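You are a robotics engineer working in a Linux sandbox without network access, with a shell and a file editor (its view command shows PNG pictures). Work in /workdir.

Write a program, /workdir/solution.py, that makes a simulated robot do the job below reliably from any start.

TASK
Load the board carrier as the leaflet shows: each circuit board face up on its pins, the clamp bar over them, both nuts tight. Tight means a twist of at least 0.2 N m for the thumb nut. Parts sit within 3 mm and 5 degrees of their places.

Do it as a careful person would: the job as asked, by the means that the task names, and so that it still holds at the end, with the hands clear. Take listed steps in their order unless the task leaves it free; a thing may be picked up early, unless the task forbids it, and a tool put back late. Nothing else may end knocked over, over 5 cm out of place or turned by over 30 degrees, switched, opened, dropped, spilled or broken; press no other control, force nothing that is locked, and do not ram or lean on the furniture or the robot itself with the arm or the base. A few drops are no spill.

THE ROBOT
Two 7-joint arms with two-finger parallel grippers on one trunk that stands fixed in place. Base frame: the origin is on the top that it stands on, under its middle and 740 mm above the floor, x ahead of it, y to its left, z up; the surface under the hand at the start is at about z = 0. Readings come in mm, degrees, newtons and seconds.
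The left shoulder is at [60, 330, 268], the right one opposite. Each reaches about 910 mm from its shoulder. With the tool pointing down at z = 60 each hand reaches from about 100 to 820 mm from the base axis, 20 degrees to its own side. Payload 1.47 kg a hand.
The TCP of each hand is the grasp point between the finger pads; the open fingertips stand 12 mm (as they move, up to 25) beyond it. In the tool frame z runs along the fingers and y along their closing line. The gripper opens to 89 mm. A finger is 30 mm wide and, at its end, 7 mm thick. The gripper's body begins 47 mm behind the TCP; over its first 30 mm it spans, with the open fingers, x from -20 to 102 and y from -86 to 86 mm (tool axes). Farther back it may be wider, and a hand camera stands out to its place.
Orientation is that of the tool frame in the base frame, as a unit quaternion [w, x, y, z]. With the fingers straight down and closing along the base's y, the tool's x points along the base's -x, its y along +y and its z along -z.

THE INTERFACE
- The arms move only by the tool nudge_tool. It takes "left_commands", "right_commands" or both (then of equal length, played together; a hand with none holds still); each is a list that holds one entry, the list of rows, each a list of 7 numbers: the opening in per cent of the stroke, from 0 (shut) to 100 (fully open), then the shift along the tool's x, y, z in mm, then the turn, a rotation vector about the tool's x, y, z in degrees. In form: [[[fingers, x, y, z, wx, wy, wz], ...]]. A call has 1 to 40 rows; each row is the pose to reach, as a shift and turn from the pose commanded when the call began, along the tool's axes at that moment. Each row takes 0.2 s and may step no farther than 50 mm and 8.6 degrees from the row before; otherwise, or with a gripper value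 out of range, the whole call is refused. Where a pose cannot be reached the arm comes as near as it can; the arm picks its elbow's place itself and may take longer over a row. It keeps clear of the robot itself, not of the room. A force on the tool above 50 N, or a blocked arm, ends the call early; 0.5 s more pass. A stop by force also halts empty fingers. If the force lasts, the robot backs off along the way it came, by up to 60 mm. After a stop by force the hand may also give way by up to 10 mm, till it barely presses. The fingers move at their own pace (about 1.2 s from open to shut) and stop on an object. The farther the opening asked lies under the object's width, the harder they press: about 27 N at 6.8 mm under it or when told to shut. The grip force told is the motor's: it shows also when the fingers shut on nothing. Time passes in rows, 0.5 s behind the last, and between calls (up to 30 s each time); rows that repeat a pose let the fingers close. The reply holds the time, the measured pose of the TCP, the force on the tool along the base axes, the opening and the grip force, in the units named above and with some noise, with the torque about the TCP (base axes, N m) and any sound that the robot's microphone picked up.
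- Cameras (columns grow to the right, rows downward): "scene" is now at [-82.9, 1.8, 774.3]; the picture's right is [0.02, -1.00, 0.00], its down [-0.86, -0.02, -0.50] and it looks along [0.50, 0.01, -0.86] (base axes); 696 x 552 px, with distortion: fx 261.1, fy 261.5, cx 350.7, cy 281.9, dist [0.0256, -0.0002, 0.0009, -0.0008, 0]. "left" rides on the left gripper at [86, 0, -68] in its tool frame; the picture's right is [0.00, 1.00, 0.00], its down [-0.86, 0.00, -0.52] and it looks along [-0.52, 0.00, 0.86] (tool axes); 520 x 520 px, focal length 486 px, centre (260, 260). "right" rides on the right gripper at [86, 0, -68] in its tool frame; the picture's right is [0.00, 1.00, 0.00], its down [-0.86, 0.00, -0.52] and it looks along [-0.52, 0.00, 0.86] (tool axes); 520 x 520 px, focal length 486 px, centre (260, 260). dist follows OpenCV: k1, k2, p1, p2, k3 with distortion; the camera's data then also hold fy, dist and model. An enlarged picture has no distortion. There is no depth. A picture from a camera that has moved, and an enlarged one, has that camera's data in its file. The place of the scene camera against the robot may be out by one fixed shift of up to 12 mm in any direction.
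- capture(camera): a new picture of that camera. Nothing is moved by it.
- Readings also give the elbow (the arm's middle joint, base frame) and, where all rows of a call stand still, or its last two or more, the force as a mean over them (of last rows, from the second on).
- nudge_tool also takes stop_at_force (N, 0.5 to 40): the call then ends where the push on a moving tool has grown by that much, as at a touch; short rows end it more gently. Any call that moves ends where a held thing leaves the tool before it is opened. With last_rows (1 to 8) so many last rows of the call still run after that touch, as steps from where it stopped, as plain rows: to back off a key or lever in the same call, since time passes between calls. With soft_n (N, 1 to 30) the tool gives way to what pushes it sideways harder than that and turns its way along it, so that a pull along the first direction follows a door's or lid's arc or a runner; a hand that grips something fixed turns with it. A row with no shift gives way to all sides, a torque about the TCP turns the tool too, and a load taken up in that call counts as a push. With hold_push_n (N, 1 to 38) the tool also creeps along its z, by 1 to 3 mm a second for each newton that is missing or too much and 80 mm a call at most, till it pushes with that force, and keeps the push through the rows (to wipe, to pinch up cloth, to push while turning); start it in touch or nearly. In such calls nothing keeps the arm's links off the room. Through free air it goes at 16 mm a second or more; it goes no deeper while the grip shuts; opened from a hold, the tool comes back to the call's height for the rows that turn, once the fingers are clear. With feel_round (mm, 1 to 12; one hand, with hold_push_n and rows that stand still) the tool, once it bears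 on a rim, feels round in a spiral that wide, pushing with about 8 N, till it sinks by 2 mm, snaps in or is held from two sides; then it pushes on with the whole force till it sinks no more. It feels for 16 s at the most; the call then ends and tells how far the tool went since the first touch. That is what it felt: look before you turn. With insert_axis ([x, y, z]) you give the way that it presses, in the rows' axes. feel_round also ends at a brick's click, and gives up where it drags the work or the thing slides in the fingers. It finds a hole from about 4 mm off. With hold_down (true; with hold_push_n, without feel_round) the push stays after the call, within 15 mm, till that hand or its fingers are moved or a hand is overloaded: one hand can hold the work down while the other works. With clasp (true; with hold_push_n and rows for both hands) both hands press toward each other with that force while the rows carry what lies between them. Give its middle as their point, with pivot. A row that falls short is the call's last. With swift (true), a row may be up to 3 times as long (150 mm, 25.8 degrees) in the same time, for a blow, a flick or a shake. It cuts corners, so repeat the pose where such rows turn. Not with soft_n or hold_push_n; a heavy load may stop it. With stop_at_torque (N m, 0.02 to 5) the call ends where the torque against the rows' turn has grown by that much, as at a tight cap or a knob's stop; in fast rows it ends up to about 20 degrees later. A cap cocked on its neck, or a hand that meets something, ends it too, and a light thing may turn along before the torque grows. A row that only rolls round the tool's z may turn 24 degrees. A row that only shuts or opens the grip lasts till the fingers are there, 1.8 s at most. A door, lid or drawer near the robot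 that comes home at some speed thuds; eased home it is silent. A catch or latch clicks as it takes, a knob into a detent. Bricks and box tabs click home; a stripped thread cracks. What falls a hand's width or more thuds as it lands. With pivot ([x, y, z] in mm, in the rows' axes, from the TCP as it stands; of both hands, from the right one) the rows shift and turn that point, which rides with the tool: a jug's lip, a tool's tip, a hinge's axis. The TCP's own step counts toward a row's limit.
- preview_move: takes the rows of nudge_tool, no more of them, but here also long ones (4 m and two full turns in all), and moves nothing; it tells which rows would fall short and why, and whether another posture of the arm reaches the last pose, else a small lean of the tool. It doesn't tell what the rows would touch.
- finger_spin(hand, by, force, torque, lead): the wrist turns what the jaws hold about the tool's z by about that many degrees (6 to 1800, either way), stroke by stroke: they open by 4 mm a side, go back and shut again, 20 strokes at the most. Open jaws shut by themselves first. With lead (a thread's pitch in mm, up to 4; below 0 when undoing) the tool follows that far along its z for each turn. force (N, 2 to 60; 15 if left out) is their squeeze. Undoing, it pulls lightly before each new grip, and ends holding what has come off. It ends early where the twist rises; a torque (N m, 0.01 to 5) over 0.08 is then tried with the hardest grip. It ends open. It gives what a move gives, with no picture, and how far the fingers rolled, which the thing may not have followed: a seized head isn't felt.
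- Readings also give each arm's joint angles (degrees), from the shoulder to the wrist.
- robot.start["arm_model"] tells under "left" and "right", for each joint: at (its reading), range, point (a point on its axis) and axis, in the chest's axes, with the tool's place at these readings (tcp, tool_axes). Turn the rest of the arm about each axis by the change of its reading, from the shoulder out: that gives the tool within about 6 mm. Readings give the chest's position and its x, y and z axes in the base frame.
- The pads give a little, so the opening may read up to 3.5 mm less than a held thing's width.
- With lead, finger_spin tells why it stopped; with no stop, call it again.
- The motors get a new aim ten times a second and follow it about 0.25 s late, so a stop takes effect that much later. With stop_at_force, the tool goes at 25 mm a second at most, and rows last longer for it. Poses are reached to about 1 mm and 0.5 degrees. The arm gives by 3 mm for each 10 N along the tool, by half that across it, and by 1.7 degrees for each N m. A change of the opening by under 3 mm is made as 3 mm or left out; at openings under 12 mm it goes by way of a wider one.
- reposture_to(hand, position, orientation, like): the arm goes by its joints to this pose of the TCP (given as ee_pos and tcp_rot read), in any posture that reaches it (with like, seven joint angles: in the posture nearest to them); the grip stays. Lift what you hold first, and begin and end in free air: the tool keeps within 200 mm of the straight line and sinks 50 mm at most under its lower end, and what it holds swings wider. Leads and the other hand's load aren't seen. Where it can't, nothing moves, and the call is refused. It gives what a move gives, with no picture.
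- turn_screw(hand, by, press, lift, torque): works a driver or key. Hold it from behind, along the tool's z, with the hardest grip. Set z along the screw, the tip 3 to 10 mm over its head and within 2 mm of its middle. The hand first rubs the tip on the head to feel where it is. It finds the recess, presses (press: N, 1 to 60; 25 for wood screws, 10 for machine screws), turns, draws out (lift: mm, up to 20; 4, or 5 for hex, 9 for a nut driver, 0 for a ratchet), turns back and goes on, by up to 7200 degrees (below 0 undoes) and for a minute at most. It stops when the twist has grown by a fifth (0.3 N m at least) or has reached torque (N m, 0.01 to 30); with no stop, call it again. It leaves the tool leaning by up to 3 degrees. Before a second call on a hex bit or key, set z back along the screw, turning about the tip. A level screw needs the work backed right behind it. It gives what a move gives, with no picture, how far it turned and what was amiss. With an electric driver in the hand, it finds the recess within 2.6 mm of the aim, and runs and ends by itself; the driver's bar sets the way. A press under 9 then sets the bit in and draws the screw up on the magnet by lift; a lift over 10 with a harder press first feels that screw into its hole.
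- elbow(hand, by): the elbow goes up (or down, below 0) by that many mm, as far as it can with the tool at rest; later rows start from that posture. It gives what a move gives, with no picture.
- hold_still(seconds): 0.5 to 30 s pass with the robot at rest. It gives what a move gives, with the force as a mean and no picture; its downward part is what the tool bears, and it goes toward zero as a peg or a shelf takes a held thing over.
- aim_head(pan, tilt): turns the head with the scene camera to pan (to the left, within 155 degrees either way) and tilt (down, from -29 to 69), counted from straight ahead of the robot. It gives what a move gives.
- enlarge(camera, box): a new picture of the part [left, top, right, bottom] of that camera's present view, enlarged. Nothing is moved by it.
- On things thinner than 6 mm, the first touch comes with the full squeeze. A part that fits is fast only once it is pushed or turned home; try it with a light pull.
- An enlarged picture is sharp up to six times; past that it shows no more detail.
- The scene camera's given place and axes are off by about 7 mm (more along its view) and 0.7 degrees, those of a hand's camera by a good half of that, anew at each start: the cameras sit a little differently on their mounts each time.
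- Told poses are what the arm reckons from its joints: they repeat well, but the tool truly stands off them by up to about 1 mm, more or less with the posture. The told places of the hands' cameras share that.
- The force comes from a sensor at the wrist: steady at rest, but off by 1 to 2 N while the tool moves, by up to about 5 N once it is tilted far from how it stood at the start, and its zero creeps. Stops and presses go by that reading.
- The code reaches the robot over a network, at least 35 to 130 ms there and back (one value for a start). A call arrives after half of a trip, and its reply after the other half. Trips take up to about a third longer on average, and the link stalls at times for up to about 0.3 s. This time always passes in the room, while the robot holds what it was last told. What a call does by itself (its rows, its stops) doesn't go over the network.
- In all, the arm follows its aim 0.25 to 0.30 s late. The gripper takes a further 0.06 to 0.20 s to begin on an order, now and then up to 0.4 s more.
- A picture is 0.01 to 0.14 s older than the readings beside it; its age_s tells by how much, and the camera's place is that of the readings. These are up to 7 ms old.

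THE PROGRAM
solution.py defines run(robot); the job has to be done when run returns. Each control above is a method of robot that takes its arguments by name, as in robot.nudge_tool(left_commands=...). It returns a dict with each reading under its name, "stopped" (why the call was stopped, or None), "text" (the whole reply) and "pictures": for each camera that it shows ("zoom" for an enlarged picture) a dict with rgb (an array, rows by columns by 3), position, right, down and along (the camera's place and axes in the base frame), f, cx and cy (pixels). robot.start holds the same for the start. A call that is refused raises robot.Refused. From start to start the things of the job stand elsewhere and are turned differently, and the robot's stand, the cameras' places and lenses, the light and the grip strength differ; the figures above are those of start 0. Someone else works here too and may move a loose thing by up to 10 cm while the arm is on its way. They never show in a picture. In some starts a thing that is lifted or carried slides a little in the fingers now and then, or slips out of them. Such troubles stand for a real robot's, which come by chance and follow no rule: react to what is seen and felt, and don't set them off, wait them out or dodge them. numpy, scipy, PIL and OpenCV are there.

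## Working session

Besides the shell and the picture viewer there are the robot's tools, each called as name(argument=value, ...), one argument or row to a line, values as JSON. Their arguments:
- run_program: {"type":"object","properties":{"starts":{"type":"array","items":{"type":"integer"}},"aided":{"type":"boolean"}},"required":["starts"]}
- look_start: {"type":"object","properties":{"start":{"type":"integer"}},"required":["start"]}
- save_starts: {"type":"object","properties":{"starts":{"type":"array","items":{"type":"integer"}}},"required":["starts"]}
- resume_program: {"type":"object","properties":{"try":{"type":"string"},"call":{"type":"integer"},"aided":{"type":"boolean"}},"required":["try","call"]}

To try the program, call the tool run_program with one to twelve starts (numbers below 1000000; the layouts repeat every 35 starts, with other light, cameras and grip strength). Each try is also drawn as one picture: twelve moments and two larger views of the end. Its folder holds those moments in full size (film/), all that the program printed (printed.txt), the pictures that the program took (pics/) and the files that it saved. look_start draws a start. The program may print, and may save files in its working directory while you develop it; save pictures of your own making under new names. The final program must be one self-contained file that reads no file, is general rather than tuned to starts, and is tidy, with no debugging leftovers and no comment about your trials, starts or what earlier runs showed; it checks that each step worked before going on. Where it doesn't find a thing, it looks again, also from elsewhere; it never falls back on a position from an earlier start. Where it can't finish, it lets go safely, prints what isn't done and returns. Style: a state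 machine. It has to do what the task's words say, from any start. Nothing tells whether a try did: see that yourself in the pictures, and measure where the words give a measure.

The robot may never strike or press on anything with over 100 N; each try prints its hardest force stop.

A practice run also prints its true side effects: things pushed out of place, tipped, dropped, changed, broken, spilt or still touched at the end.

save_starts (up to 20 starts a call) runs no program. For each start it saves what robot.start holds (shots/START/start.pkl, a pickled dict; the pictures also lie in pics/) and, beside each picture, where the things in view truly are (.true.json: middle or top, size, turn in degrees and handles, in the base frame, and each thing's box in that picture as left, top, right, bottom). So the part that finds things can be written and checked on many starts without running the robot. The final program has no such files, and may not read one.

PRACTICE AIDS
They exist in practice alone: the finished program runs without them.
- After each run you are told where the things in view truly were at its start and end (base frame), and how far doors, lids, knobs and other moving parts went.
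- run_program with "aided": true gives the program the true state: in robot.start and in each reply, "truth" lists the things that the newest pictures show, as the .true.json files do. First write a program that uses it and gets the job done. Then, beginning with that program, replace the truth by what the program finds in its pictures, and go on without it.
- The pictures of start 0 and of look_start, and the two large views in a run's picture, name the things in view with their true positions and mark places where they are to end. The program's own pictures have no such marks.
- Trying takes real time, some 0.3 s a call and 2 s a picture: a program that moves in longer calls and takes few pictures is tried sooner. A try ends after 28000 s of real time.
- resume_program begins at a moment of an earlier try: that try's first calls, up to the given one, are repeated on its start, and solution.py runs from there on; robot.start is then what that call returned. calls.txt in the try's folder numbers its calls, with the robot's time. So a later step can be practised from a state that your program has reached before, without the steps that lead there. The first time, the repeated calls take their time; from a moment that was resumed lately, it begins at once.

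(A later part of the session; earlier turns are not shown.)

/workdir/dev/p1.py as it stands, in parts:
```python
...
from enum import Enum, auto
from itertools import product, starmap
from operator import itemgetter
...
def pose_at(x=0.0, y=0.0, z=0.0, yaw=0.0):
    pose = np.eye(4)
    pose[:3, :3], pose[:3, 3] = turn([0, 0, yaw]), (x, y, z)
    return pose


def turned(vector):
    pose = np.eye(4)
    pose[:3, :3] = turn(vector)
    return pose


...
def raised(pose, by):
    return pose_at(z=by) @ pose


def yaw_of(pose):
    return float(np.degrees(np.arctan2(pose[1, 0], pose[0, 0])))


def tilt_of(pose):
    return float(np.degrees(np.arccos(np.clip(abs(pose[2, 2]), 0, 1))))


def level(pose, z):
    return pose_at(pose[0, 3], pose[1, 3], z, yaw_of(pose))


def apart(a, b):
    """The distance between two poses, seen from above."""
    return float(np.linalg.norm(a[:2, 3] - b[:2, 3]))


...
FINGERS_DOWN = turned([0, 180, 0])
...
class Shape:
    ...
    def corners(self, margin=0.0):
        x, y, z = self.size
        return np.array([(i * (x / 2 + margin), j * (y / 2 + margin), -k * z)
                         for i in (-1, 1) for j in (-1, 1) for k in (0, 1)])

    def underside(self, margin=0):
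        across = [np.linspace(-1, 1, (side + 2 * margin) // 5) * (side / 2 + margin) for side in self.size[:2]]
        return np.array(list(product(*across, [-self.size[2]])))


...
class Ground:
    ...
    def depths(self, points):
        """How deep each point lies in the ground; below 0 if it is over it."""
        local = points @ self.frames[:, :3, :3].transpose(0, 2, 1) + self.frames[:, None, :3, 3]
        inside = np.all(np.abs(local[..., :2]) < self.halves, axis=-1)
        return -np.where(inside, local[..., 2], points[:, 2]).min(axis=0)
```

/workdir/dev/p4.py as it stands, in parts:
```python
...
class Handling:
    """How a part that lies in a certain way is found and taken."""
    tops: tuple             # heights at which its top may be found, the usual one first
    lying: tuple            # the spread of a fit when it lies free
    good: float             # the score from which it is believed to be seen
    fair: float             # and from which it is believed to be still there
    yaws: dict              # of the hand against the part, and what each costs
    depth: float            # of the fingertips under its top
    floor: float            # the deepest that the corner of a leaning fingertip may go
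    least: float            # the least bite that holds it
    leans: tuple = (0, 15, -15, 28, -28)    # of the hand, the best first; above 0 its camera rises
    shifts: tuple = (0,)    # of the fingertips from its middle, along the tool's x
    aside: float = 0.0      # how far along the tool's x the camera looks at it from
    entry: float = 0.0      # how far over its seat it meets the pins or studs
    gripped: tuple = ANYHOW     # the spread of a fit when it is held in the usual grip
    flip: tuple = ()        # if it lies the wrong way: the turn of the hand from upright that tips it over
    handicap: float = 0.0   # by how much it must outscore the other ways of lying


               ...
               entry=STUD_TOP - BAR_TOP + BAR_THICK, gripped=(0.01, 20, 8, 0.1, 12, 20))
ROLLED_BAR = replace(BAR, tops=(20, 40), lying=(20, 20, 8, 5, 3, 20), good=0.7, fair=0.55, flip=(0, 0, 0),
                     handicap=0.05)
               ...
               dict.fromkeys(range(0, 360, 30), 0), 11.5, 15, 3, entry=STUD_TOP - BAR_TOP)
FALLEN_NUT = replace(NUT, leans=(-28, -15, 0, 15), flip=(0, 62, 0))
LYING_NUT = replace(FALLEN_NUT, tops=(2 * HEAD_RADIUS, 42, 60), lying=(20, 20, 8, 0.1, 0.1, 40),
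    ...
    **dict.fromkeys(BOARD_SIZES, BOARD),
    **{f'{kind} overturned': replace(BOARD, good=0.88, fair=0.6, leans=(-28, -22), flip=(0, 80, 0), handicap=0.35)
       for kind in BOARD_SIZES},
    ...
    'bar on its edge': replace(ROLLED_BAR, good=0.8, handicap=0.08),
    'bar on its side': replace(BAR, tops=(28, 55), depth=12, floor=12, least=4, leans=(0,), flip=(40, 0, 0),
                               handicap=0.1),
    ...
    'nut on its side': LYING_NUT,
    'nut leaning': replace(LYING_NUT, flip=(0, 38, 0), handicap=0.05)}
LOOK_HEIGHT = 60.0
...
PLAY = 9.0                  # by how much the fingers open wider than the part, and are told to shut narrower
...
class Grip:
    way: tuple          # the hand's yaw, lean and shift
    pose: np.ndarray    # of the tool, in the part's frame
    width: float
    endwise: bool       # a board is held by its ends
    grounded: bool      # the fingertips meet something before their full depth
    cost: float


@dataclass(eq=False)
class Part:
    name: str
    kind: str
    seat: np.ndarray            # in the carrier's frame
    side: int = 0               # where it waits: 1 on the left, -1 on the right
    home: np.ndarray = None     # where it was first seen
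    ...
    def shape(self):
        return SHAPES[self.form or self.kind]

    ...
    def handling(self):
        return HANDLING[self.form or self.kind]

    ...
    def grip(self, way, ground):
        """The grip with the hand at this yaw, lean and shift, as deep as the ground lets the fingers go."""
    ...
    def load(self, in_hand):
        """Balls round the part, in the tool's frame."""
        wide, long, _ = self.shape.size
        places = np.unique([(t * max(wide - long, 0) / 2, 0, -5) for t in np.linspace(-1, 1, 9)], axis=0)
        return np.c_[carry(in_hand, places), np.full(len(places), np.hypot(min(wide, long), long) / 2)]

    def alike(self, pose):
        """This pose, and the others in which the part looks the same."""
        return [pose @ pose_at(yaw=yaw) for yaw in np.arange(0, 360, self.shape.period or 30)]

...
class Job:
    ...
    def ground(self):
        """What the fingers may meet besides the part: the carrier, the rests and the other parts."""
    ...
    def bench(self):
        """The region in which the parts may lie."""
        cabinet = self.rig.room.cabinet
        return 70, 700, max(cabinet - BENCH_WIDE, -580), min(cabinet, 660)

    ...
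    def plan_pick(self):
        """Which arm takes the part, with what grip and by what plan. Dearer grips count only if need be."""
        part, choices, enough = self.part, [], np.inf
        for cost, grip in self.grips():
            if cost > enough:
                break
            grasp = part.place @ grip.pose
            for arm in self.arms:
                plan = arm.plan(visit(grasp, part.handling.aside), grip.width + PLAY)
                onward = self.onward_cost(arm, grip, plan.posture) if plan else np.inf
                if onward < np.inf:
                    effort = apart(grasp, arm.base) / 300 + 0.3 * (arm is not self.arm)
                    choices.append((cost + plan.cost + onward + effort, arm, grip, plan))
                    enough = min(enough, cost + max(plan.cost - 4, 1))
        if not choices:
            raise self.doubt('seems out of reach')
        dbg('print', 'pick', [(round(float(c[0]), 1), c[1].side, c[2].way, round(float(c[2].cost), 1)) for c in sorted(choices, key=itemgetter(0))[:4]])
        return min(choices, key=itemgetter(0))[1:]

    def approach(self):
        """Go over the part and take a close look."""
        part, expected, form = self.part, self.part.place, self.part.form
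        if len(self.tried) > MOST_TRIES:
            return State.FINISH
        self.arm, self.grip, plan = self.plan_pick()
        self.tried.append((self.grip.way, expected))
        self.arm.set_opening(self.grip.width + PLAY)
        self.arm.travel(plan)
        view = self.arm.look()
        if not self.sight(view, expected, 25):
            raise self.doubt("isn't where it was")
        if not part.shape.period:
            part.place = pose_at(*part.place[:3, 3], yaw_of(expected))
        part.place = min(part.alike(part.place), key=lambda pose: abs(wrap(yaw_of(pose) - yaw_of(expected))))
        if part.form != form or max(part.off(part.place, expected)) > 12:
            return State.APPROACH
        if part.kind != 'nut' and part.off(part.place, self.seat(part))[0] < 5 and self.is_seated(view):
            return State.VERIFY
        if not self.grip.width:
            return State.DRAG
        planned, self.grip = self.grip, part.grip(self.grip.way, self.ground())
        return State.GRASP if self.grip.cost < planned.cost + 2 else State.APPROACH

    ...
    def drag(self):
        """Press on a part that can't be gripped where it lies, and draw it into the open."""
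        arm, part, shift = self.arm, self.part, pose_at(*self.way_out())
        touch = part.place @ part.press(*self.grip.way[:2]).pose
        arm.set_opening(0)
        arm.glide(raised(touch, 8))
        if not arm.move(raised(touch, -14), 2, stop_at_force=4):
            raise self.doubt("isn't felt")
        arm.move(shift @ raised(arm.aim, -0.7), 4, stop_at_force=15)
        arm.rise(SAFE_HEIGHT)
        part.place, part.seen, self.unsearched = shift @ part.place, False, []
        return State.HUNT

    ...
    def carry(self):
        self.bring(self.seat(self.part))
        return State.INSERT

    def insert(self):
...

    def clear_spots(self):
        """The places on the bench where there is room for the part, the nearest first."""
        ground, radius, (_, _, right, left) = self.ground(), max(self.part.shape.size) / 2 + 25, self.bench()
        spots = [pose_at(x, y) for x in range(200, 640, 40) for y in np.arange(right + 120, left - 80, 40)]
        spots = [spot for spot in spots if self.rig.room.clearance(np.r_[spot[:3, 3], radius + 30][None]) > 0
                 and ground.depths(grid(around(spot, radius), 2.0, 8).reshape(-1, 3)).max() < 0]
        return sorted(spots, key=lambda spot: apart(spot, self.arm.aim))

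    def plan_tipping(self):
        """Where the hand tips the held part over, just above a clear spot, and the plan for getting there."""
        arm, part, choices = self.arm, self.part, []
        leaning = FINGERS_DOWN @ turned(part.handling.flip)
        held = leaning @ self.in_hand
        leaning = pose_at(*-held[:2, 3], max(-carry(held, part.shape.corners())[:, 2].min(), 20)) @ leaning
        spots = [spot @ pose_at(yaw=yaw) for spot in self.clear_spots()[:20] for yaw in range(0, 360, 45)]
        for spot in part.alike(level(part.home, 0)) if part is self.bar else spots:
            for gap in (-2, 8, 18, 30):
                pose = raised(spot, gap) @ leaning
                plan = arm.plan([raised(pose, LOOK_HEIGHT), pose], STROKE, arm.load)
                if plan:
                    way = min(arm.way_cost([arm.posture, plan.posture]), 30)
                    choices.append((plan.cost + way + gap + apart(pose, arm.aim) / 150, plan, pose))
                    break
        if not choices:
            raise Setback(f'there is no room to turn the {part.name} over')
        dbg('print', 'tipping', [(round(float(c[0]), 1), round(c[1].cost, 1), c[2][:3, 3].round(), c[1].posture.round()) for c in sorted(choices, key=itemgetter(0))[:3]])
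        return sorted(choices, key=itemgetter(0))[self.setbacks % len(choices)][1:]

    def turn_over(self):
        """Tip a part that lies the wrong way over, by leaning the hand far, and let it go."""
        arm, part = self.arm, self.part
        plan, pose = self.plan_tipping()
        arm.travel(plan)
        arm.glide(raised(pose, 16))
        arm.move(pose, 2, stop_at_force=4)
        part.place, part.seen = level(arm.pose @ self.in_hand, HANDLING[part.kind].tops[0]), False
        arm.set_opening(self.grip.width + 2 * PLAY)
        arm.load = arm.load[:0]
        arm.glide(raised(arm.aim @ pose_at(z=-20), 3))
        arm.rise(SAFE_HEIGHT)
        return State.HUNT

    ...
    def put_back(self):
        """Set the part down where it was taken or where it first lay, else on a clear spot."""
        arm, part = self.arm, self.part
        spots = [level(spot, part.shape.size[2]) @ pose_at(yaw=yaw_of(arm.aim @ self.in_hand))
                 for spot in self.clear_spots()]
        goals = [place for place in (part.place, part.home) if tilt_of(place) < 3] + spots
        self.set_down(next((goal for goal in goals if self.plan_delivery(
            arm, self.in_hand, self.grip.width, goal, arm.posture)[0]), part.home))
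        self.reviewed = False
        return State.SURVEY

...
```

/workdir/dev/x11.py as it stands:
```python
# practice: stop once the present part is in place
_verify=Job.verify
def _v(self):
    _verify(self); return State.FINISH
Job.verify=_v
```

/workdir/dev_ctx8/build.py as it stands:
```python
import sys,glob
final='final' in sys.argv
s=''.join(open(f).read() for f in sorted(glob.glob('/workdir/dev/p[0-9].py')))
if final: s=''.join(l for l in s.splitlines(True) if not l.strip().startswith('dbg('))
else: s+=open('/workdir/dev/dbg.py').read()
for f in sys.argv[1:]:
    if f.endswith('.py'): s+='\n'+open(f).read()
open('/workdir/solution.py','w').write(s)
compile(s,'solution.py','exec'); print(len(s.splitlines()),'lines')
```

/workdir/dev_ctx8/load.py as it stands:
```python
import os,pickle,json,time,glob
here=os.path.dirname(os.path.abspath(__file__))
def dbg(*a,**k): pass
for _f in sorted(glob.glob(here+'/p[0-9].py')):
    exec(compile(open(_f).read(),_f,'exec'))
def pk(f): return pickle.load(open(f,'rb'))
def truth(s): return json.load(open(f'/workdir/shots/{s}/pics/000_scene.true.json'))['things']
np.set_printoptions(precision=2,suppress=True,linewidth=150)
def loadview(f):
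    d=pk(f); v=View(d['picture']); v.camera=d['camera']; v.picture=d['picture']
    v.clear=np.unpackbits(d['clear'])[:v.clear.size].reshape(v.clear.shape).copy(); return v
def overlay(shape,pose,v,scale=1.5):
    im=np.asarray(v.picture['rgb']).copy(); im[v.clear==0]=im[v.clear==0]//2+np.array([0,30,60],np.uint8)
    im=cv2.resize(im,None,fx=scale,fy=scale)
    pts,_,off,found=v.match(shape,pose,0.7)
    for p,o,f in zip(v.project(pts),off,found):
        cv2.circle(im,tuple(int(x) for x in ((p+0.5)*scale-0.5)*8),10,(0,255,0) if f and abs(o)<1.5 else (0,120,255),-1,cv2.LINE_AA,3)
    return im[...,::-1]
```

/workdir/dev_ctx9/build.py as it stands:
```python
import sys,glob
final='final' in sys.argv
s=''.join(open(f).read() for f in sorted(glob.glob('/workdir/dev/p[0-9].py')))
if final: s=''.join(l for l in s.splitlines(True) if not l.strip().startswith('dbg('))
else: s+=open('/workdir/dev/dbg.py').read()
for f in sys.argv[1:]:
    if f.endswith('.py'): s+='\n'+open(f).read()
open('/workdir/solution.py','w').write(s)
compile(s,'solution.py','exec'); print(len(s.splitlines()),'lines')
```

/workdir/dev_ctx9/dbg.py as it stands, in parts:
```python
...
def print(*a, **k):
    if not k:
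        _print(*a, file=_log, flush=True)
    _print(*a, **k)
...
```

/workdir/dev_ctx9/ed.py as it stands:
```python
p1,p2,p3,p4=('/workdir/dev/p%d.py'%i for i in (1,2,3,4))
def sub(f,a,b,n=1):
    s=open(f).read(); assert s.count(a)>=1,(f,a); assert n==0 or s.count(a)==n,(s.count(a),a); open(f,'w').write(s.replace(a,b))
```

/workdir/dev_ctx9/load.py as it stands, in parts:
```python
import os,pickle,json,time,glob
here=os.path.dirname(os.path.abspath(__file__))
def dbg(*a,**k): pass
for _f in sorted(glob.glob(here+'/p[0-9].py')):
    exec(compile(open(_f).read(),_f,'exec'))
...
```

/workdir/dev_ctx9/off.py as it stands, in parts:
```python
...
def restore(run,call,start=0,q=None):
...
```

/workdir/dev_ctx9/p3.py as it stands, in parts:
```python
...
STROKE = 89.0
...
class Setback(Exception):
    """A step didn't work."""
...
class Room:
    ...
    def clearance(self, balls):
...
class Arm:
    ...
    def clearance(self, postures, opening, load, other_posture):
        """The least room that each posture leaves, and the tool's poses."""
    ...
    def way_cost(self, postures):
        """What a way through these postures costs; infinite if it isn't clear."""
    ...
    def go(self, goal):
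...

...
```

resume_program(
  try="runs/032_start233",
  call=278,
  aided=true,
)

```text
start 233: the program ran to its end; ended at 586 s after 114 calls; force stops 0; side effects: none; picture: runs/033_start233/film.png
truly, at the start (base frame, mm): board carrier middle [302.0, 113.0, 20.0], turned -95.0 degrees; narrow circuit board middle [326.0, 456.0, 16.0], turned -77.0 degrees; large circuit board middle [214.0, -137.0, 16.0], turned -108.0 degrees; square circuit board middle [345.0, 374.0, 16.0], turned -77.0 degrees; square circuit board middle [305.0, -166.0, 16.0], turned 72.0 degrees; narrow circuit board middle [188.0, -217.0, 16.0], turned 72.0 degrees; large circuit board middle [252.0, 352.0, 16.0], turned 103.0 degrees; small circuit board middle [279.0, -246.0, 16.0], turned 72.0 degrees; clamp bar middle [462.0, 274.0, 6.0], turned -86.0 degrees; thumb nut middle [519.0, 325.0, 9.0], turned -102.0 degrees; thumb nut middle [448.0, 45.0, 9.0], turned -175.0 degrees; leaflet middle [621.0, 72.0, 133.0], turned -87.0 degrees; board rest middle [289.0, 404.0, 8.0], turned -77.0 degrees; board rest middle [247.0, -192.0, 8.0], turned -108.0 degrees
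truly, at the end (base frame, mm): board carrier middle [302.0, 113.0, 20.0], turned -95.0 degrees; narrow circuit board middle [355.0, 217.0, 22.0], turned -95.0 degrees; large circuit board middle [350.0, 148.0, 22.0], turned -95.0 degrees; small circuit board middle [333.0, 79.0, 22.0], turned -95.0 degrees; square circuit board middle [327.0, 9.0, 22.0], turned -95.0 degrees; square circuit board middle [278.0, 216.0, 22.0], turned 85.0 degrees; narrow circuit board middle [261.0, 147.0, 22.0], turned 85.0 degrees; large circuit board middle [255.0, 77.0, 22.0], turned 85.0 degrees; small circuit board middle [261.0, 6.0, 22.0], turned 85.0 degrees; clamp bar middle [302.0, 113.0, 29.0], turned -95.0 degrees; thumb nut middle [519.0, 325.0, 9.0], turned -102.0 degrees; thumb nut middle [470.0, 43.0, 9.0], turned -133.0 degrees
approach: the clamp bar isn't where it was
approach: the clamp bar isn't where it was
approach: the clamp bar isn't where it was
approach: the clamp bar isn't where it was
approach: the clamp bar isn't where it was
Not done: the first nut isn't in place; the second nut isn't in place
```

resume_program(
  try="runs/032_start238",
  call=202,
  aided=true,
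)

```text
start 238: the program ran to its end; ended at 666 s after 228 calls; force stops 0; side effects: none; picture: runs/034_start238/film.png
truly, at the start (base frame, mm): board carrier middle [343.0, 34.0, 20.0], turned -88.0 degrees; narrow circuit board middle [387.0, 377.0, 16.0], turned -88.0 degrees; large circuit board middle [203.0, -255.0, 16.0], turned -73.0 degrees; small circuit board middle [291.0, 373.0, 16.0], turned -88.0 degrees; square circuit board middle [390.0, 293.0, 16.0], turned -88.0 degrees; square circuit board middle [295.0, -227.0, 16.0], turned 107.0 degrees; narrow circuit board middle [228.0, -335.0, 16.0], turned 107.0 degrees; large circuit board middle [294.0, 289.0, 16.0], turned 92.0 degrees; small circuit board middle [319.0, -307.0, 16.0], turned 107.0 degrees; clamp bar middle [499.0, 74.0, 6.0], turned -100.0 degrees; thumb nut middle [475.0, 272.0, 9.0], turned 105.0 degrees; thumb nut middle [200.0, 23.0, 9.0], turned 80.0 degrees; board rest middle [341.0, 333.0, 8.0], turned -88.0 degrees; leaflet middle [665.0, 26.0, 133.0], turned -92.0 degrees; board rest middle [261.0, -281.0, 8.0], turned -73.0 degrees
truly, at the end (base frame, mm): board carrier middle [343.0, 34.0, 20.0], turned -88.0 degrees; narrow circuit board middle [382.0, 145.0, 22.0], turned -88.0 degrees; large circuit board middle [386.0, 75.0, 22.0], turned -88.0 degrees; small circuit board middle [378.0, 5.0, 22.0], turned -87.0 degrees; square circuit board middle [381.0, -65.0, 22.0], turned -88.0 degrees; square circuit board middle [306.0, 133.0, 22.0], turned 92.0 degrees; narrow circuit board middle [298.0, 63.0, 22.0], turned 93.0 degrees; large circuit board middle [301.0, -7.0, 22.0], turned 92.0 degrees; small circuit board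 middle [315.0, -76.0, 22.0], turned 93.0 degrees; clamp bar middle [334.0, 32.0, 37.0], turned -88.0 degrees; thumb nut middle [475.0, 272.0, 9.0], turned 105.0 degrees; thumb nut middle [200.0, 23.0, 9.0], turned 80.0 degrees
approach: the clamp bar isn't where it was
turn_over: the left arm has no clear way
turn_over: the left arm has no clear way
turn_over: the left arm has no clear way
turn_over: the left arm has no clear way
turn_over: the left arm has no clear way
turn_over: the left arm has no clear way
turn_over: the left arm has no clear way
turn_over: the left arm has no clear way
turn_over: the left arm has no clear way
turn_over: the left arm has no clear way
turn_over: the left arm has no clear way
Not done: the clamp bar isn't in place; the first nut isn't in place; the second nut isn't in place
```

```bash
cd /workdir; grep -v "   go " runs/033_start233/log.txt | cut -c1-200 | head -40; echo ......; grep -E "STATE (DRAG|GRASP)|ways out|cands" runs/033_start233/log.txt | cut -c1-150 | tail -16; echo; sed -n '/STATE GRASP/,$p' runs/034_start238/log.txt | cut -c1-220 | head -32
```

```text
RESUMED 407.4 407.4
STATE RECOVER clamp bar t=407 call 0
   move [420.6  43.  110. ] err [0.13 0.27 0.5  0.06 0.15 0.02] F [-0.1  0.2  0.2] T [-0.03 -0.02  0.  ] o 35.7  
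STATE SURVEY clamp bar t=409 call 1
   fit carrier v003_scene [303.01 112.77   9.92] yaw -94.73 tilt 0.11 score 1.00 seen 1.00
STATE LOCATE clamp bar t=411 call 6
   found [('bar', 427, 171, 87, 1.0), ('nut', 471, 43, 0, 1.0), ('nut', 520, 326, 0, 1.0)]
STATE CHOOSE clamp bar t=411 call 6
STATE HUNT clamp bar t=411 call 6
   grip 89.0 -> 88.9 0.2 F [-0.2  0.1  0.1] 
   move [356.7 130.5 210. ] err [ 0.41  0.01 -0.18 -0.22 -0.06 -0.25] F [0.1 0.2 0.3] T [-0.03  0.01  0.01] o 88.9  
   cands v005_left [('bar', 427, 170, 11, 1, 1.0, 1.0), ('bar', 427, 170, 11, 1, 1.0, 1.0), ('bar', 427, 170, 11, 1, 1.0, 1.0), ('bar', 427, 170, 11, 1, 1.0, 1.0)]
   fit bar v005_left [426.15 170.52  12.  ] yaw 87.15 tilt 0.00 score 1.00 seen 1.00
STATE APPROACH clamp bar t=418 call 10
   pick [(41.4, 'left', (180, 0, 0), 40.0), (41.4, 'left', (0, 0, 0), 40.0), (43.6, 'right', (0, 0, 0), 40.0), (67.0, 'right', (180, 0, 0), 40.0)]
   grip 9.0 -> 10.1 0.1 F [0.1 0.3 0.4] 
   move [431.6 280.5  96.2] err [ 0.19  0.22  0.11  0.16 -0.    0.09] F [-0.2  0.3  0.2] T [-0.03 -0.03  0.01] o 10.1  
   cands v006_left [('bar_on_its_edge', 429, 166, 5, 34, 0.66, 0.57), ('bar_on_its_edge', 430, 166, 9, 39, 0.61, 0.56), ('bar_on_its_edge', 422, 190, 16, 46, 0.51, 0.51)]
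approach: the clamp bar isn't where it was
STATE RECOVER clamp bar t=430 call 14
   move [431.6 280.5 110. ] err [-0.31 -0.18  0.1  -0.    0.    0.18] F [-0.3  0.3  0.2] T [-0.04 -0.06  0.01] o 10.1  
STATE SURVEY clamp bar t=432 call 15
   fit carrier v009_scene [303.01 112.81   9.83] yaw -94.73 tilt 0.11 score 1.00 seen 1.00
STATE LOCATE clamp bar t=435 call 20
   found [('bar', 427, 171, 87, 1.0), ('nut', 471, 44, 0, 1.0), ('nut', 520, 326, 0, 1.0)]
STATE CHOOSE clamp bar t=435 call 20
STATE HUNT clamp bar t=435 call 20
   grip 89.0 -> 88.9 0.0 F [0.  0.3 0. ] 
   move [364.7 221.9 210. ] err [ 0.03 -0.08 -0.12  0.    0.    0.01] F [0.1 0.1 0.2] T [-0.01  0.01  0.01] o 88.9  
   cands v011_left [('bar', 427, 171, 11, 1, 1.0, 1.0), ('bar', 427, 171, 11, 1, 1.0, 1.0), ('bar', 427, 171, 11, 1, 1.0, 1.0), ('bar', 427, 171, 11, 1, 1.0, 1.0)]
   fit bar v011_left [426.21 170.59  12.  ] yaw 87.14 tilt 0.00 score 1.00 seen 1.00
STATE APPROACH clamp bar t=444 call 24
   pick [(41.4, 'left', (180, 0, 0), 40.0), (41.5, 'left', (0, 0, 0), 40.0), (43.7, 'right', (0, 0, 0), 40.0), (67.3, 'right', (180, 0, 0), 40.0)]
   grip 9.0 -> 9.1 0.0 F [0.  0.2 0.1] 
   move [431.7 280.5  96.2] err [-0.23 -0.53 -0.11 -0.07  0.24 -0.09] F [-0.1  0.1  0.2] T [ 0.   -0.03  0.02] o 9.1  
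   cands v012_left [('bar_on_its_edge', 430, 167, 11, 44, 0.56, 0.54)]
approach: the clamp bar isn't where it was
STATE RECOVER clamp bar t=452 call 28
   move [431.7 280.5 110. ] err [ 0.27 -0.53  0.2  -0.07  0.24 -0.09] F [-0.1  0.2  0. ] T [-0.02 -0.03  0.01] o 9.1  
STATE SURVEY clamp bar t=455 call 29
......
   cands v005_left [('bar', 427, 170, 11, 1, 1.0, 1.0), ('bar', 427, 170, 11, 1, 1.0, 1.0), ('bar', 427, 170, 11, 1, 1.0, 1.0), ('bar', 427, 170, 11, 
   cands v006_left [('bar_on_its_edge', 429, 166, 5, 34, 0.66, 0.57), ('bar_on_its_edge', 430, 166, 9, 39, 0.61, 0.56), ('bar_on_its_edge', 422, 190, 
   cands v011_left [('bar', 427, 171, 11, 1, 1.0, 1.0), ('bar', 427, 171, 11, 1, 1.0, 1.0), ('bar', 427, 171, 11, 1, 1.0, 1.0), ('bar', 427, 171, 11, 
   cands v012_left [('bar_on_its_edge', 430, 167, 11, 44, 0.56, 0.54)]
   cands v017_left [('bar', 426, 171, 10, 1, 1.0, 0.99), ('bar', 426, 171, 10, 1, 1.0, 0.99), ('bar', 426, 171, 10, 1, 1.0, 0.99), ('bar', 426, 171, 1
   cands v018_left [('bar_on_its_edge', 429, 166, 10, 36, 0.57, 0.52)]
   cands v023_left [('bar', 425, 173, 8, 0, 1.0, 0.98), ('bar', 424, 173, 8, 0, 1.0, 0.97), ('bar', 424, 173, 8, 0, 1.0, 0.97), ('bar', 424, 173, 8, 0
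   cands v024_left []
   cands v029_left [('bar_on_its_side', 589, 314, 28, 0, 0.59, 0.59), ('bar_on_its_side', 547, 285, 28, 0, 0.45, 0.45), ('bar_on_its_side', 581, 299, 
   cands v030_right [('bar', 429, 170, 9, 0, 1.0, 0.99), ('bar', 429, 170, 9, 0, 1.0, 0.99), ('bar', 427, 153, 11, 1, 0.68, 0.67), ('bar', 428, 153, 9
   cands v031_left [('bar', 426, 171, 11, 0, 1.0, 1.0)]
   cands v032_left [('bar_on_its_edge', 420, 153, 13, 47, 0.49, 0.49)]
   cands v037_left [('bar', 428, 167, 8, 0, 1.0, 0.97), ('bar', 428, 167, 8, 0, 1.0, 0.97), ('bar', 243, 275, 21, 0, 0.7, 0.7), ('bar', 279, 271, 20, 
   cands v038_left [('bar', 426, 171, 10, 0, 1.0, 1.0), ('bar', 426, 171, 10, 0, 1.0, 1.0), ('bar', 426, 171, 11, 0, 1.0, 1.0), ('bar_askew', 426, 171
   cands v039_left [('bar', 426, 170, 11, 0, 1.0, 1.0)]
STATE GRASP clamp bar t=561 call 99

STATE GRASP clamp bar t=407 call 66
   move [334.8  35.5  83.2] err [-0.14  0.16 -0.14 -0.08  0.08 -0.1 ] F [-0.1  0.4  0. ] T [-0.06 -0.01 -0.01] o 20.8  
   move [334.8  35.5  59.2] err [-0.54 -0.54 -0.64 -0.08  0.08 -0.1 ] F [-0.2  0.3 -0.1] T [-0.05 -0.02 -0.02] o 20.8  
   fit between v017_left [334.69  35.53  49.62] yaw 92.70 tilt 0.02 score 0.76 seen 0.35
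   bite 12.660482466272448
   grip 3.0 -> 12.0 20.2 F [-0.2  0.  -0.1] 
   move [334.8  35.5  73.2] err [ 0.06  0.26  0.26 -0.08  0.08 -0.1 ] F [-0.1  0.2 -1.7] T [-0.03 -0.02 -0.03] o 12.0  
   move [334.8  35.5 121.2] err [-0.04 -0.04  0.16 -0.24  0.08 -0.1 ] F [-0.5  0.4 -1.4] T [-0.06 -0.07 -0.02] o 12.0  
STATE TURN_OVER clamp bar t=418 call 72
   tipping [(63.9, 2.8, array([493.,  75.,  65.]), array([110.,  21., -74., 150.,   2., -11., -58.]))]
turn_over: the left arm has no clear way
STATE RECOVER clamp bar t=418 call 72
STATE TURN_OVER clamp bar t=418 call 72
   tipping [(63.9, 2.8, array([493.,  75.,  65.]), array([110.,  21., -74., 150.,   2., -11., -58.]))]
turn_over: the left arm has no clear way
STATE RECOVER clamp bar t=418 call 72
STATE PUT_BACK clamp bar t=418 call 72
   go left [334.  65. 119.] q [ 39.  -7.   5. 144.   1.  43. -44.] dq 0.2 err [-0.32  0.22 -0.14 -0.16 -0.    0.  ] 
   move [333.5  65.1 118.6] err [-0.13  0.01  0.14 -0.16 -0.    0.  ] F [-0.1  0.3 -1.5] T [-0.05 -0.02 -0.01] o 12.0  
   move [334.9  35.   70.6] err [ 0.42 -0.23 -0.4  -0.   -0.   -0.  ] F [-0.6  0.3 -1.3] T [-0.05 -0.07 -0.03] o 12.0  
   move [334.9  35.   56.1] err [ 0.52 -0.23  4.8  -0.09  0.4   0.  ] F [-0.7  0.5  0.1] T [-0.12 -0.06 -0.05] o 12.0 stopped in row 10 (left hand): the force on the tool changed by as muc 
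   height 2.2975865894505745
   grip 21.0 -> 21.6 0.0 F [-0.5  0.2 -0.2] 
   move [335.   35.1 120.9] err [-0.06  0.39 -0.1  -0.   -0.   -0.  ] F [-0.5  0.4  0. ] T [-0.06 -0.07 -0.02] o 21.6  
STATE SURVEY clamp bar t=431 call 78
   go left [493. 254. 478.] q [ 70.   0. -60.  75.   0. 105.   0.] dq 50.4 err [-0.71 -0.5   0.01  0.   -0.   -0.13] 
   fit carrier v020_scene [344.19  34.49  10.26] yaw -87.40 tilt 0.11 score 1.00 seen 1.00
STATE LOCATE clamp bar t=433 call 83
   found [('nut', 200, 23, 0, 1.0), ('nut', 475, 272, 0, 1.0)]
STATE CHOOSE clamp bar t=433 call 83
STATE REVIEW clamp bar t=433 call 83
   fit carrier v024_scene [344.18  34.51  10.25] yaw -87.39 tilt 0.11 score 1.00 seen 1.00
```

```bash
cd /workdir; sed -n '1,/STATE GRASP/p' runs/034_start238/log.txt | grep -v "   go " | cut -c1-200 | grep -E "STATE (DRAG|APPR|HUNT)|cands|pick|ways|^[a-z]|move|fit bar" | head -50
```

```text
STATE HUNT clamp bar t=285 call 0
   move [306.6  82.8 210. ] err [-0.24 -0.39  0.3  -0.07 -0.1  -0.1 ] F [-0.4 -0.1  0.2] T [ 0.   -0.08  0.  ] o 88.8  
   cands v001_right [('bar_on_its_side', 354, 24, 28, 0, 0.96, 0.72), ('bar_on_its_side', 354, 24, 27, 0, 0.96, 0.71), ('bar_askew', 269, 41, 43, 8, 0.61, 0.61), ('bar_askew', 356, 39, 40, 20, 0.6, 0.
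   move [412.8  -6.3 210. ] err [ 0.18  0.11  0.01  0.1  -0.12  0.21] F [-0.1 -0.1  0.3] T [ 0.03 -0.02 -0.02] o 88.4  
   cands v002_left [('bar', 428, 51, 44, 1, 0.61, 0.61), ('bar', 429, 51, 48, 1, 0.62, 0.55), ('bar_on_its_side', 434, 48, 35, 0, 0.66, 0.64), ('bar_askew', 430, -30, 38, 13, 0.6, 0.56)]
   move [282.6 -53.7 210. ] err [-0.14  0.09 -0.51 -0.    0.   -0.05] F [0.3 0.2 0. ] T [-0.02  0.04 -0.01] o 88.4  
   cands v003_left [('bar_on_its_side', 337, 49, 66, 0, 0.98, 0.98), ('bar_on_its_side', 338, 37, 64, 2, 0.91, 0.91), ('bar_on_its_side', 338, 24, 66, 0, 0.84, 0.84), ('bar_on_its_edge', 369, 51, 22, 
   fit bar_on_its_side v003_left [336.68  48.67  66.08] yaw 92.57 tilt 0.00 score 0.88 seen 1.00
STATE APPROACH clamp bar t=310 call 13
   pick [(2.0, 'left', (0, 0, 0), 0.4), (2.4, 'left', (180, 0, 0), 0.4), (2.8, 'right', (0, 0, 0), 0.4), (3.0, 'right', (180, 0, 0), 0.4)]
   move [341.6 -61.2 138.6] err [ 0.08  0.02  0.47  0.   -0.16  0.06] F [0.  0.2 0.1] T [-0.02  0.   -0.01] o 20.8  
   cands v004_left [('bar_on_its_edge', 361, 51, 38, 48, 0.99, 0.99), ('bar', 359, 34, 22, 0, 0.82, 0.69), ('bar', 359, 34, 21, 0, 0.82, 0.69), ('bar_askew', 340, 33, 36, 6, 0.66, 0.66)]
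   fit bar_on_its_edge v004_left [361.36  50.96  37.65] yaw 92.58 tilt 47.99 score 0.91 seen 1.00
STATE APPROACH clamp bar t=318 call 17
   pick [(41.5, 'left', (0, 0, 0), 40.0), (41.8, 'left', (180, 0, 0), 40.0), (42.3, 'right', (0, 0, 0), 40.0), (42.6, 'right', (180, 0, 0), 40.0)]
   move [361.9 -59.1 132.7] err [-0.25 -0.06  0.08  0.   -0.16  0.07] F [-0.1  0.2 -0.1] T [-0.03 -0.02 -0.01] o 9.7  
   cands v005_left [('bar_on_its_edge', 361, 51, 38, 48, 0.99, 0.99), ('bar_on_its_edge', 361, 51, 38, 48, 0.99, 0.99), ('bar_on_its_edge', 361, 51, 38, 48, 0.99, 0.99), ('bar_on_its_edge', 352, 49, 3
   fit bar_on_its_edge v005_left [361.17  50.85  38.13] yaw 92.56 tilt 48.18 score 0.91 seen 1.00
STATE DRAG clamp bar t=324 call 21
   ways out [(0.03, array([-28.,  28.,   0.])), (0.25, array([-35.,  20.,   0.])), (0.59, array([-20.,   0.,   0.])), (0.64, array([-28., -28.,   0.]))]
   move [356.7  50.6  81.4] err [-0.51 -0.03  0.08  0.   -0.16 -0.04] F [ 0.1  0.2 -0.1] T [-0.02  0.02 -0.01] o 0.0  
   move [356.7  50.6  59.4] err [ 0.69 -0.73 15.38  0.   -0.16 -0.04] F [0.8 1.  0.8] T [-0.09 -0.01  0.  ] o 0.0 stopped in row 7 (left hand): the force on the tool changed by as much 
   move [322.1  70.6  74.1] err [-0.37 -0.43  0.1   0.   -0.16  0.04] F [0.  0.2 0.1] T [-0.03  0.01 -0.01] o 0.0  
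   move [322.1  70.6 110. ] err [ 0.03 -0.23  0.6   0.   -0.16  0.04] F [0.  0.6 0. ] T [-0.08  0.   -0.01] o 0.0  
STATE HUNT clamp bar t=336 call 26
   move [299.2 146.  210. ] err [-0.17 -0.13 -0.49 -0.13 -0.19  0.21] F [-0.3  0.2  0. ] T [-0.03 -0.04 -0.01] o 88.8  
   cands v006_left [('bar_on_its_edge', 365, 38, 34, 45, 0.83, 0.83), ('bar_on_its_edge', 365, 37, 33, 44, 0.83, 0.82), ('bar_askew', 356, 49, 41, 18, 0.59, 0.59), ('bar_on_its_side', 356, 47, 21, 0, 
   fit bar_on_its_edge v006_left [364.61  38.23  34.33] yaw 92.66 tilt 44.67 score 0.75 seen 1.00
STATE APPROACH clamp bar t=344 call 30
   pick [(41.9, 'left', (180, 0, 0), 40.0), (42.2, 'right', (0, 0, 0), 40.0), (42.3, 'left', (0, 0, 0), 40.0), (42.3, 'right', (180, 0, 0), 40.0)]
   move [355.3 147.9 129.2] err [-0.09 -0.15  0.37 -0.16 -0.01 -0.09] F [-0.1  0.3 -0.2] T [-0.04 -0.02 -0.02] o 10.1  
   cands v007_left [('bar_askew', 346, 46, 29, 29, 0.28, 0.28), ('bar', 344, 49, 35, 0, 0.21, 0.21), ('bar_on_its_edge', 347, 44, 26, 43, 0.29, 0.27), ('bar_on_its_side', 343, 37, -11, 11, 0.93, 0.09)
approach: the clamp bar isn't where it was
STATE HUNT clamp bar t=356 call 39
   move [387.8 122.3 210. ] err [0.06 0.2  0.2  0.22 0.08 0.12] F [-0.1  0.3 -0.2] T [-0.03 -0.01 -0.01] o 88.8  
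   cands v012_left [('bar_on_its_edge', 360, 50, 39, 45, 0.92, 0.92), ('bar_on_its_side', 344, 30, 47, 1, 0.75, 0.75), ('bar_on_its_edge', 361, 33, 39, 45, 0.7, 0.7), ('bar_on_its_side', 345, 48, 49, 
   fit bar_on_its_edge v012_left [360.34  50.16  39.18] yaw 92.77 tilt 44.98 score 0.84 seen 1.00
STATE APPROACH clamp bar t=363 call 43
   pick [(41.7, 'left', (0, 0, 0), 40.0), (41.8, 'left', (180, 0, 0), 40.0), (42.3, 'right', (0, 0, 0), 40.0), (42.6, 'right', (180, 0, 0), 40.0)]
   move [361.4 -59.9 134.5] err [ 0.26 -0.26  0.02 -0.08 -0.24  0.02] F [-0.1  0.2 -0.5] T [-0.02  0.   -0.02] o 9.2  
   cands v013_left [('bar_on_its_edge', 362, 51, 38, 45, 0.98, 0.98), ('bar_on_its_edge', 362, 51, 38, 45, 0.98, 0.98), ('bar_on_its_edge', 354, 33, 41, 40, 0.72, 0.72), ('bar', 344, 47, 40, 1, 0.18, 
   fit bar_on_its_edge v013_left [361.75  51.32  38.09] yaw 92.56 tilt 45.44 score 0.90 seen 1.00
STATE DRAG clamp bar t=371 call 47
   ways out [(-0.08, array([-28.,  28.,   0.])), (0.44, array([-35., -20.,   0.])), (0.52, array([-35.,  20.,   0.])), (0.63, array([-28., -28.,   0.]))]
   move [357.5  51.1  80.6] err [-0.38 -0.32  0.32 -0.08 -0.24 -0.19] F [-0.2  0.4  0.1] T [-0.06 -0.02 -0.02] o 0.0  
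   move [357.5  51.1  58.6] err [ 0.72 -0.22 15.42  0.   -0.16 -0.19] F [2.3 1.  0.8] T [-0.02 -0.05 -0.03] o 0.0 stopped in row 6 (left hand): the force on the tool changed by as much 
   move [322.8  31.1  73.3] err [-0.54 -0.32 -0.2   0.08 -0.08  0.13] F [ 0.   0.4 -0.3] T [-0.05  0.   -0.02] o 0.0  
   move [322.8  31.1 110. ] err [-0.34 -0.32  0.    0.16  0.    0.13] F [-0.3  0.4 -0.2] T [-0.06 -0.05 -0.02] o 0.0  
STATE HUNT clamp bar t=382 call 52
   move [251.9  58.7 210. ] err [ 0.52  0.29 -0.2   0.04  0.22 -0.07] F [-0.9  0.2  0.6] T [-0.05 -0.13 -0.01] o 88.8  
```

```bash
cd /workdir; cat > /tmp/e.py <<'E'
import sys; sys.path.insert(0,'/workdir/dev')
from ed import *
sub(p4,'''    width: float
    endwise''','''    width: float        # 0 for shut fingertips that press on its top
    endwise''')
sub(p4,'''    cost: float


@dataclass(eq=False)''','''    cost: float

    @property
    def opening(self):
        """Of the fingers as they come and go."""
        return (self.width or 40) + PLAY


@dataclass(eq=False)''')
sub(p4,"self.grip.width + PLAY","self.grip.opening",0)
sub(p4,"grip.width + PLAY","grip.opening",0)
sub(p4,"self.grip.width + 2 * PLAY","self.grip.opening + PLAY")
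sub(p4,"raised(arm.aim, -0.7), 4","raised(arm.aim, -1.5), 4")
s=open(p4).read(); i=s.index('    def clear_spots('); j=s.index('    def plan_tipping(')
s=s[:i]+'''    def clear_spots(self):
        """The poses on the bench in which there is room for the part, the nearest first."""
        ground, (_, _, right, left) = self.ground(), self.bench()
        patch = raised(np.eye(4), self.part.shape.size[2] + 2), self.part.shape.underside(28)[::3]
        spots = [pose_at(x, y, 0, yaw) for x, y, yaw in product(
            range(200, 640, 40), np.arange(right + 120, left - 80, 40), range(0, 360, 45))]
        for spot in sorted(spots, key=lambda spot: apart(spot, self.arm.aim)):
            points = carry(spot, patch)
            if ground.depths(points).max() < 0 < self.rig.room.clearance(np.c_[points, np.full(len(points), 30)]):
                yield spot

'''.replace("raised(np.eye(4), self.part.shape.size[2] + 2), self.part.shape.underside(28)[::3]","self.part.shape.underside(28)[::3] * (1, 1, 0) + (0, 0, 2)")+s[j:]
i=s.index('        arm, part, choices = self.arm, self.part, []\n        leaning'); j=s.index("        if not choices:\n            raise Setback(f'there is no room to turn the {part.name} over')")
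s=s[:i]+'''        arm, part, choices = self.arm, self.part, []
        spots = list(islice(self.clear_spots(), 160)) + (part.alike(level(part.home, 0)) if part is self.bar else [])
        roll, lean = part.handling.flip
        for spot, side in product(spots, {roll, -roll}):
            leaning = FINGERS_DOWN @ turned([side, lean, 0])
            held = leaning @ self.in_hand
            height = max(-carry(held, part.shape.corners())[:, 2].min(), 20)
            for gap in (-2, 8, 18, 30):
                pose = spot @ pose_at(*-held[:2, 3], height + gap) @ leaning
                plan = arm.plan([raised(pose, LOOK_HEIGHT), pose], STROKE, arm.load)
                if plan:
                    way = min(arm.way_cost([arm.posture, plan.posture]), 30)
                    choices.append((plan.cost + way + gap + apart(pose, arm.aim) / 150, plan, pose))
                    break
'''+s[j:]
open(p4,'w').write(s)
sub(p1,"from itertools import product, starmap","from itertools import chain, islice, product, starmap")
for a,b in (("flip=(0, 0, 0)","flip=(0, 0)"),("flip=(0, 62, 0)","flip=(0, 62)"),("flip=(0, 80, 0)","flip=(0, 80)"),("flip=(40, 0, 0)","flip=(40, 0)"),("flip=(0, 38, 0)","flip=(0, 38)")): sub(p4,a,b)
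sub(p4,"if it lies the wrong way: the turn of the hand from upright that tips it over","if it lies the wrong way: the roll and the lean of the hand that tip it over")
sub(p4,'''        spots = [level(spot, part.shape.size[2]) @ pose_at(yaw=yaw_of(arm.aim @ self.in_hand))
                 for spot in self.clear_spots()]
        goals = [place for place in (part.place, part.home) if tilt_of(place) < 3] + spots
''','''        goals = chain((place for place in (part.place, part.home) if tilt_of(place) < 3),
                      (level(spot, part.shape.size[2]) for spot in self.clear_spots()))
''')
E
python /tmp/e.py; grep -n "\bchain\b" dev/p*.py | head -30; cat > /tmp/t.py <<'E'
import sys; sys.path.insert(0,'/workdir/dev')
from off import *
import load
load.dbg=lambda w,*a: print(*a) if w=='print' else None
job=restore('034_start238',72); t=time.time(); job.plan_tipping(); print(time.time()-t)
E
python /tmp/t.py; cat dev/t_flip.py | head -30
```

```text
dev/p1.py:11:from itertools import chain, islice, product, starmap
dev/p3.py:154:        self.chain = Chain(rig.readings['arm_model'][side], np.array(rig.readings['chest position']))
dev/p3.py:156:        self.base = pose_at(*self.chain.points[0, :2])
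dev/p3.py:184:        tools, points, axes = self.chain.forward(np.atleast_2d(postures))
dev/p3.py:226:        postures = self.chain.postures(pose)
dev/p3.py:263:        pose = self.chain.forward(posture[None])[0][0]
dev/p3.py:276:        ends = self.chain.forward(np.array([start, goal]))[0][:, 2, 3]
dev/p3.py:290:        pose = self.chain.forward(posture[None])[0][0]
dev/p3.py:316:        parked = self.chain.forward(PARKED[None])[0][0]
dev/p4.py:853:        goals = chain((place for place in (part.place, part.home) if tilt_of(place) < 3),
tipping [(15.0, 2.5, array([ 432., -321.,   43.]), array([ 91.,  64., -41.,  63.,  -3.,  48., -14.])), (15.2, 2.5, array([ 394., -355.,   43.]), array([ 83.,  50., -23.,  86.,  -4.,  10., -58.])), (15.2, 2.5, array([ 472., -321.,   43.]), array([ 84.,  67., -38.,  54.,  -4.,  49., -16.]))]
9.39659309387207
"""outcomes of TURN_OVER: python dev/t_flip.py RUN..."""
import sys,re
for run in sys.argv[1:]:
    last=None; pend=None; info=''
    for l in open(run+'/log.txt'):
        m=re.match(r'\s+fit (\S+) v\d+_(left|right) \[(.*?)\] yaw (\S+)',l)
        if m and m[1] not in('carrier','between','held','placed'):
            last=(m[1],[round(float(x)) for x in m[3].split()])
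            if pend: print(run[5:],pend,info,'->',last); pend=None
        if l.startswith('STATE TURN_OVER'): pend=last; info=''
        m=re.match(r'\s+pick \[\((\S+), \S+ \((.*?)\)',l)
        if m and not pend: way=m[2]
        m=re.match(r'\s+move \[(.*?)\] err \[(.*?)\].*o (\S+) (\w*)',l)
        if m and pend and not info.count('|')>2: info+='|%s z%.0f%s'%(way if not info else '',float(m[1].split()[2])+float(m[2].split()[2]),'*' if m[4] else '')
        m=re.match(r'\s+tipping \[\(\S+ \S+ array\(\[(.*?)\]',l)
        if m: pend=(pend,m[1])
```

```bash
cd /workdir; cat > /tmp/e.py <<'E'
import sys; sys.path.insert(0,'/workdir/dev')
from ed import *
sub(p1,"import chain, islice","import islice")
sub(p4,'''        goals = chain((place for place in (part.place, part.home) if tilt_of(place) < 3),
                      (level(spot, part.shape.size[2]) for spot in self.clear_spots()))
''','''        goals = [place for place in (part.place, part.home) if tilt_of(place) < 3]
        goals += [level(spot, part.shape.size[2]) for spot in islice(self.clear_spots(), 160)]
''')
E
python /tmp/e.py; python dev/build.py dev/_resume.py dev/x11.py
```

```text
1961 lines
```

resume_program(
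  try="runs/032_start233",
  call=278,
  aided=true,
)

```text
start 233: the program ran to its end; ended at 478 s after 42 calls; force stops 0; side effects: none; picture: runs/035_start233/film.png
truly, at the start (base frame, mm): board carrier middle [302.0, 113.0, 20.0], turned -95.0 degrees; narrow circuit board middle [326.0, 456.0, 16.0], turned -77.0 degrees; large circuit board middle [214.0, -137.0, 16.0], turned -108.0 degrees; square circuit board middle [345.0, 374.0, 16.0], turned -77.0 degrees; square circuit board middle [305.0, -166.0, 16.0], turned 72.0 degrees; narrow circuit board middle [188.0, -217.0, 16.0], turned 72.0 degrees; large circuit board middle [252.0, 352.0, 16.0], turned 103.0 degrees; small circuit board middle [279.0, -246.0, 16.0], turned 72.0 degrees; clamp bar middle [462.0, 274.0, 6.0], turned -86.0 degrees; thumb nut middle [519.0, 325.0, 9.0], turned -102.0 degrees; thumb nut middle [448.0, 45.0, 9.0], turned -175.0 degrees; leaflet middle [621.0, 72.0, 133.0], turned -87.0 degrees; board rest middle [289.0, 404.0, 8.0], turned -77.0 degrees; board rest middle [247.0, -192.0, 8.0], turned -108.0 degrees
truly, at the end (base frame, mm): board carrier middle [302.0, 113.0, 20.0], turned -95.0 degrees; narrow circuit board middle [355.0, 217.0, 22.0], turned -95.0 degrees; large circuit board middle [350.0, 148.0, 22.0], turned -95.0 degrees; small circuit board middle [333.0, 79.0, 22.0], turned -95.0 degrees; square circuit board middle [327.0, 9.0, 22.0], turned -95.0 degrees; square circuit board middle [278.0, 216.0, 22.0], turned 85.0 degrees; narrow circuit board middle [261.0, 147.0, 22.0], turned 85.0 degrees; large circuit board middle [255.0, 77.0, 22.0], turned 85.0 degrees; small circuit board middle [261.0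, 6.0, 22.0], turned 85.0 degrees; clamp bar middle [303.0, 113.0, 31.0], turned -95.0 degrees; thumb nut middle [519.0, 325.0, 9.0], turned -102.0 degrees; thumb nut middle [470.0, 43.0, 9.0], turned -133.0 degrees
Not done: the first nut isn't in place; the second nut isn't in place
```

resume_program(
  try="runs/032_start238",
  call=202,
  aided=true,
)

```text
start 238: the program ran to its end; ended at 543 s after 190 calls; force stops 0; side effects: none; picture: runs/036_start238/film.png
truly, at the start (base frame, mm): board carrier middle [343.0, 34.0, 20.0], turned -88.0 degrees; narrow circuit board middle [387.0, 377.0, 16.0], turned -88.0 degrees; large circuit board middle [203.0, -255.0, 16.0], turned -73.0 degrees; small circuit board middle [291.0, 373.0, 16.0], turned -88.0 degrees; square circuit board middle [390.0, 293.0, 16.0], turned -88.0 degrees; square circuit board middle [295.0, -227.0, 16.0], turned 107.0 degrees; narrow circuit board middle [228.0, -335.0, 16.0], turned 107.0 degrees; large circuit board middle [294.0, 289.0, 16.0], turned 92.0 degrees; small circuit board middle [319.0, -307.0, 16.0], turned 107.0 degrees; clamp bar middle [499.0, 74.0, 6.0], turned -100.0 degrees; thumb nut middle [475.0, 272.0, 9.0], turned 105.0 degrees; thumb nut middle [200.0, 23.0, 9.0], turned 80.0 degrees; board rest middle [341.0, 333.0, 8.0], turned -88.0 degrees; leaflet middle [665.0, 26.0, 133.0], turned -92.0 degrees; board rest middle [261.0, -281.0, 8.0], turned -73.0 degrees
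truly, at the end (base frame, mm): board carrier middle [343.0, 34.0, 20.0], turned -88.0 degrees; narrow circuit board middle [382.0, 145.0, 22.0], turned -88.0 degrees; large circuit board middle [386.0, 75.0, 22.0], turned -88.0 degrees; small circuit board middle [378.0, 4.0, 22.0], turned -88.0 degrees; square circuit board middle [380.0, -65.0, 22.0], turned -88.0 degrees; square circuit board middle [306.0, 133.0, 22.0], turned 92.0 degrees; narrow circuit board middle [298.0, 63.0, 22.0], turned 93.0 degrees; large circuit board middle [301.0, -7.0, 22.0], turned 92.0 degrees; small circuit board middle [315.0, -76.0, 22.0], turned 93.0 degrees; clamp bar middle [343.0, 54.0, 32.0], turned -95.0 degrees; thumb nut middle [475.0, 272.0, 9.0], turned 105.0 degrees; thumb nut middle [200.0, 23.0, 9.0], turned 80.0 degrees
insert: the clamp bar doesn't go down
approach: the narrow board on pad 1 isn't where it was
survey: the carrier isn't seen
survey: the carrier isn't seen
survey: the carrier isn't seen
survey: the carrier isn't seen
survey: the carrier isn't seen
survey: the carrier isn't seen
survey: the carrier isn't seen
survey: the carrier isn't seen
survey: the carrier isn't seen
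survey: the carrier isn't seen
Not done: the narrow board on pad 1 isn't in place; the large board on pad 2 isn't in place; the small board on pad 8 isn't in place; the clamp bar isn't in place; the first nut isn't in place; the second nut isn't in place
```

resume_program(
  try="runs/032_start229",
  call=369,
  aided=true,
)

```text
start 229: the program ran to its end; ended at 707 s after 85 calls; force stops 0; side effects: none; picture: runs/037_start229/film.png
truly, at the start (base frame, mm): board carrier middle [285.0, 17.0, 20.0], turned -83.0 degrees; narrow circuit board middle [321.0, 339.0, 16.0], turned -87.0 degrees; large circuit board middle [275.0, -217.0, 16.0], turned -88.0 degrees; small circuit board middle [225.0, 333.0, 16.0], turned -87.0 degrees; square circuit board middle [326.0, 255.0, 16.0], turned -87.0 degrees; square circuit board middle [371.0, -213.0, 16.0], turned 92.0 degrees; narrow circuit board middle [278.0, -301.0, 16.0], turned 92.0 degrees; large circuit board middle [230.0, 249.0, 16.0], turned 93.0 degrees; small circuit board middle [374.0, -297.0, 16.0], turned 92.0 degrees; clamp bar middle [444.0, 47.0, 6.0], turned -89.0 degrees; thumb nut middle [468.0, 365.0, 9.0], turned 3.0 degrees; thumb nut middle [277.0, -390.0, 9.0], turned 22.0 degrees; leaflet middle [607.0, -11.0, 133.0], turned -94.0 degrees; board rest middle [325.0, -257.0, 8.0], turned -88.0 degrees; board rest middle [275.0, 294.0, 8.0], turned -87.0 degrees
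truly, at the end (base frame, mm): board carrier middle [284.0, 17.0, 20.0], turned -83.0 degrees; narrow circuit board middle [315.0, 130.0, 22.0], turned -83.0 degrees; large circuit board middle [323.0, 61.0, 22.0], turned -83.0 degrees; small circuit board middle [321.0, -10.0, 22.0], turned -83.0 degrees; square circuit board middle [330.0, -79.0, 22.0], turned -84.0 degrees; square circuit board middle [239.0, 113.0, 22.0], turned 97.0 degrees; narrow circuit board middle [237.0, 43.0, 22.0], turned 97.0 degrees; large circuit board middle [246.0, -27.0, 22.0], turned 97.0 degrees; small circuit board middle [265.0, -95.0, 22.0], turned 97.0 degrees; clamp bar middle [285.0, 16.0, 29.0], turned -83.0 degrees; thumb nut middle [267.0, 162.0, 45.0], turned 144.0 degrees; thumb nut middle [302.0, -128.0, 43.0], turned -164.0 degrees
Not done: the first nut isn't tight; the second nut isn't tight
```

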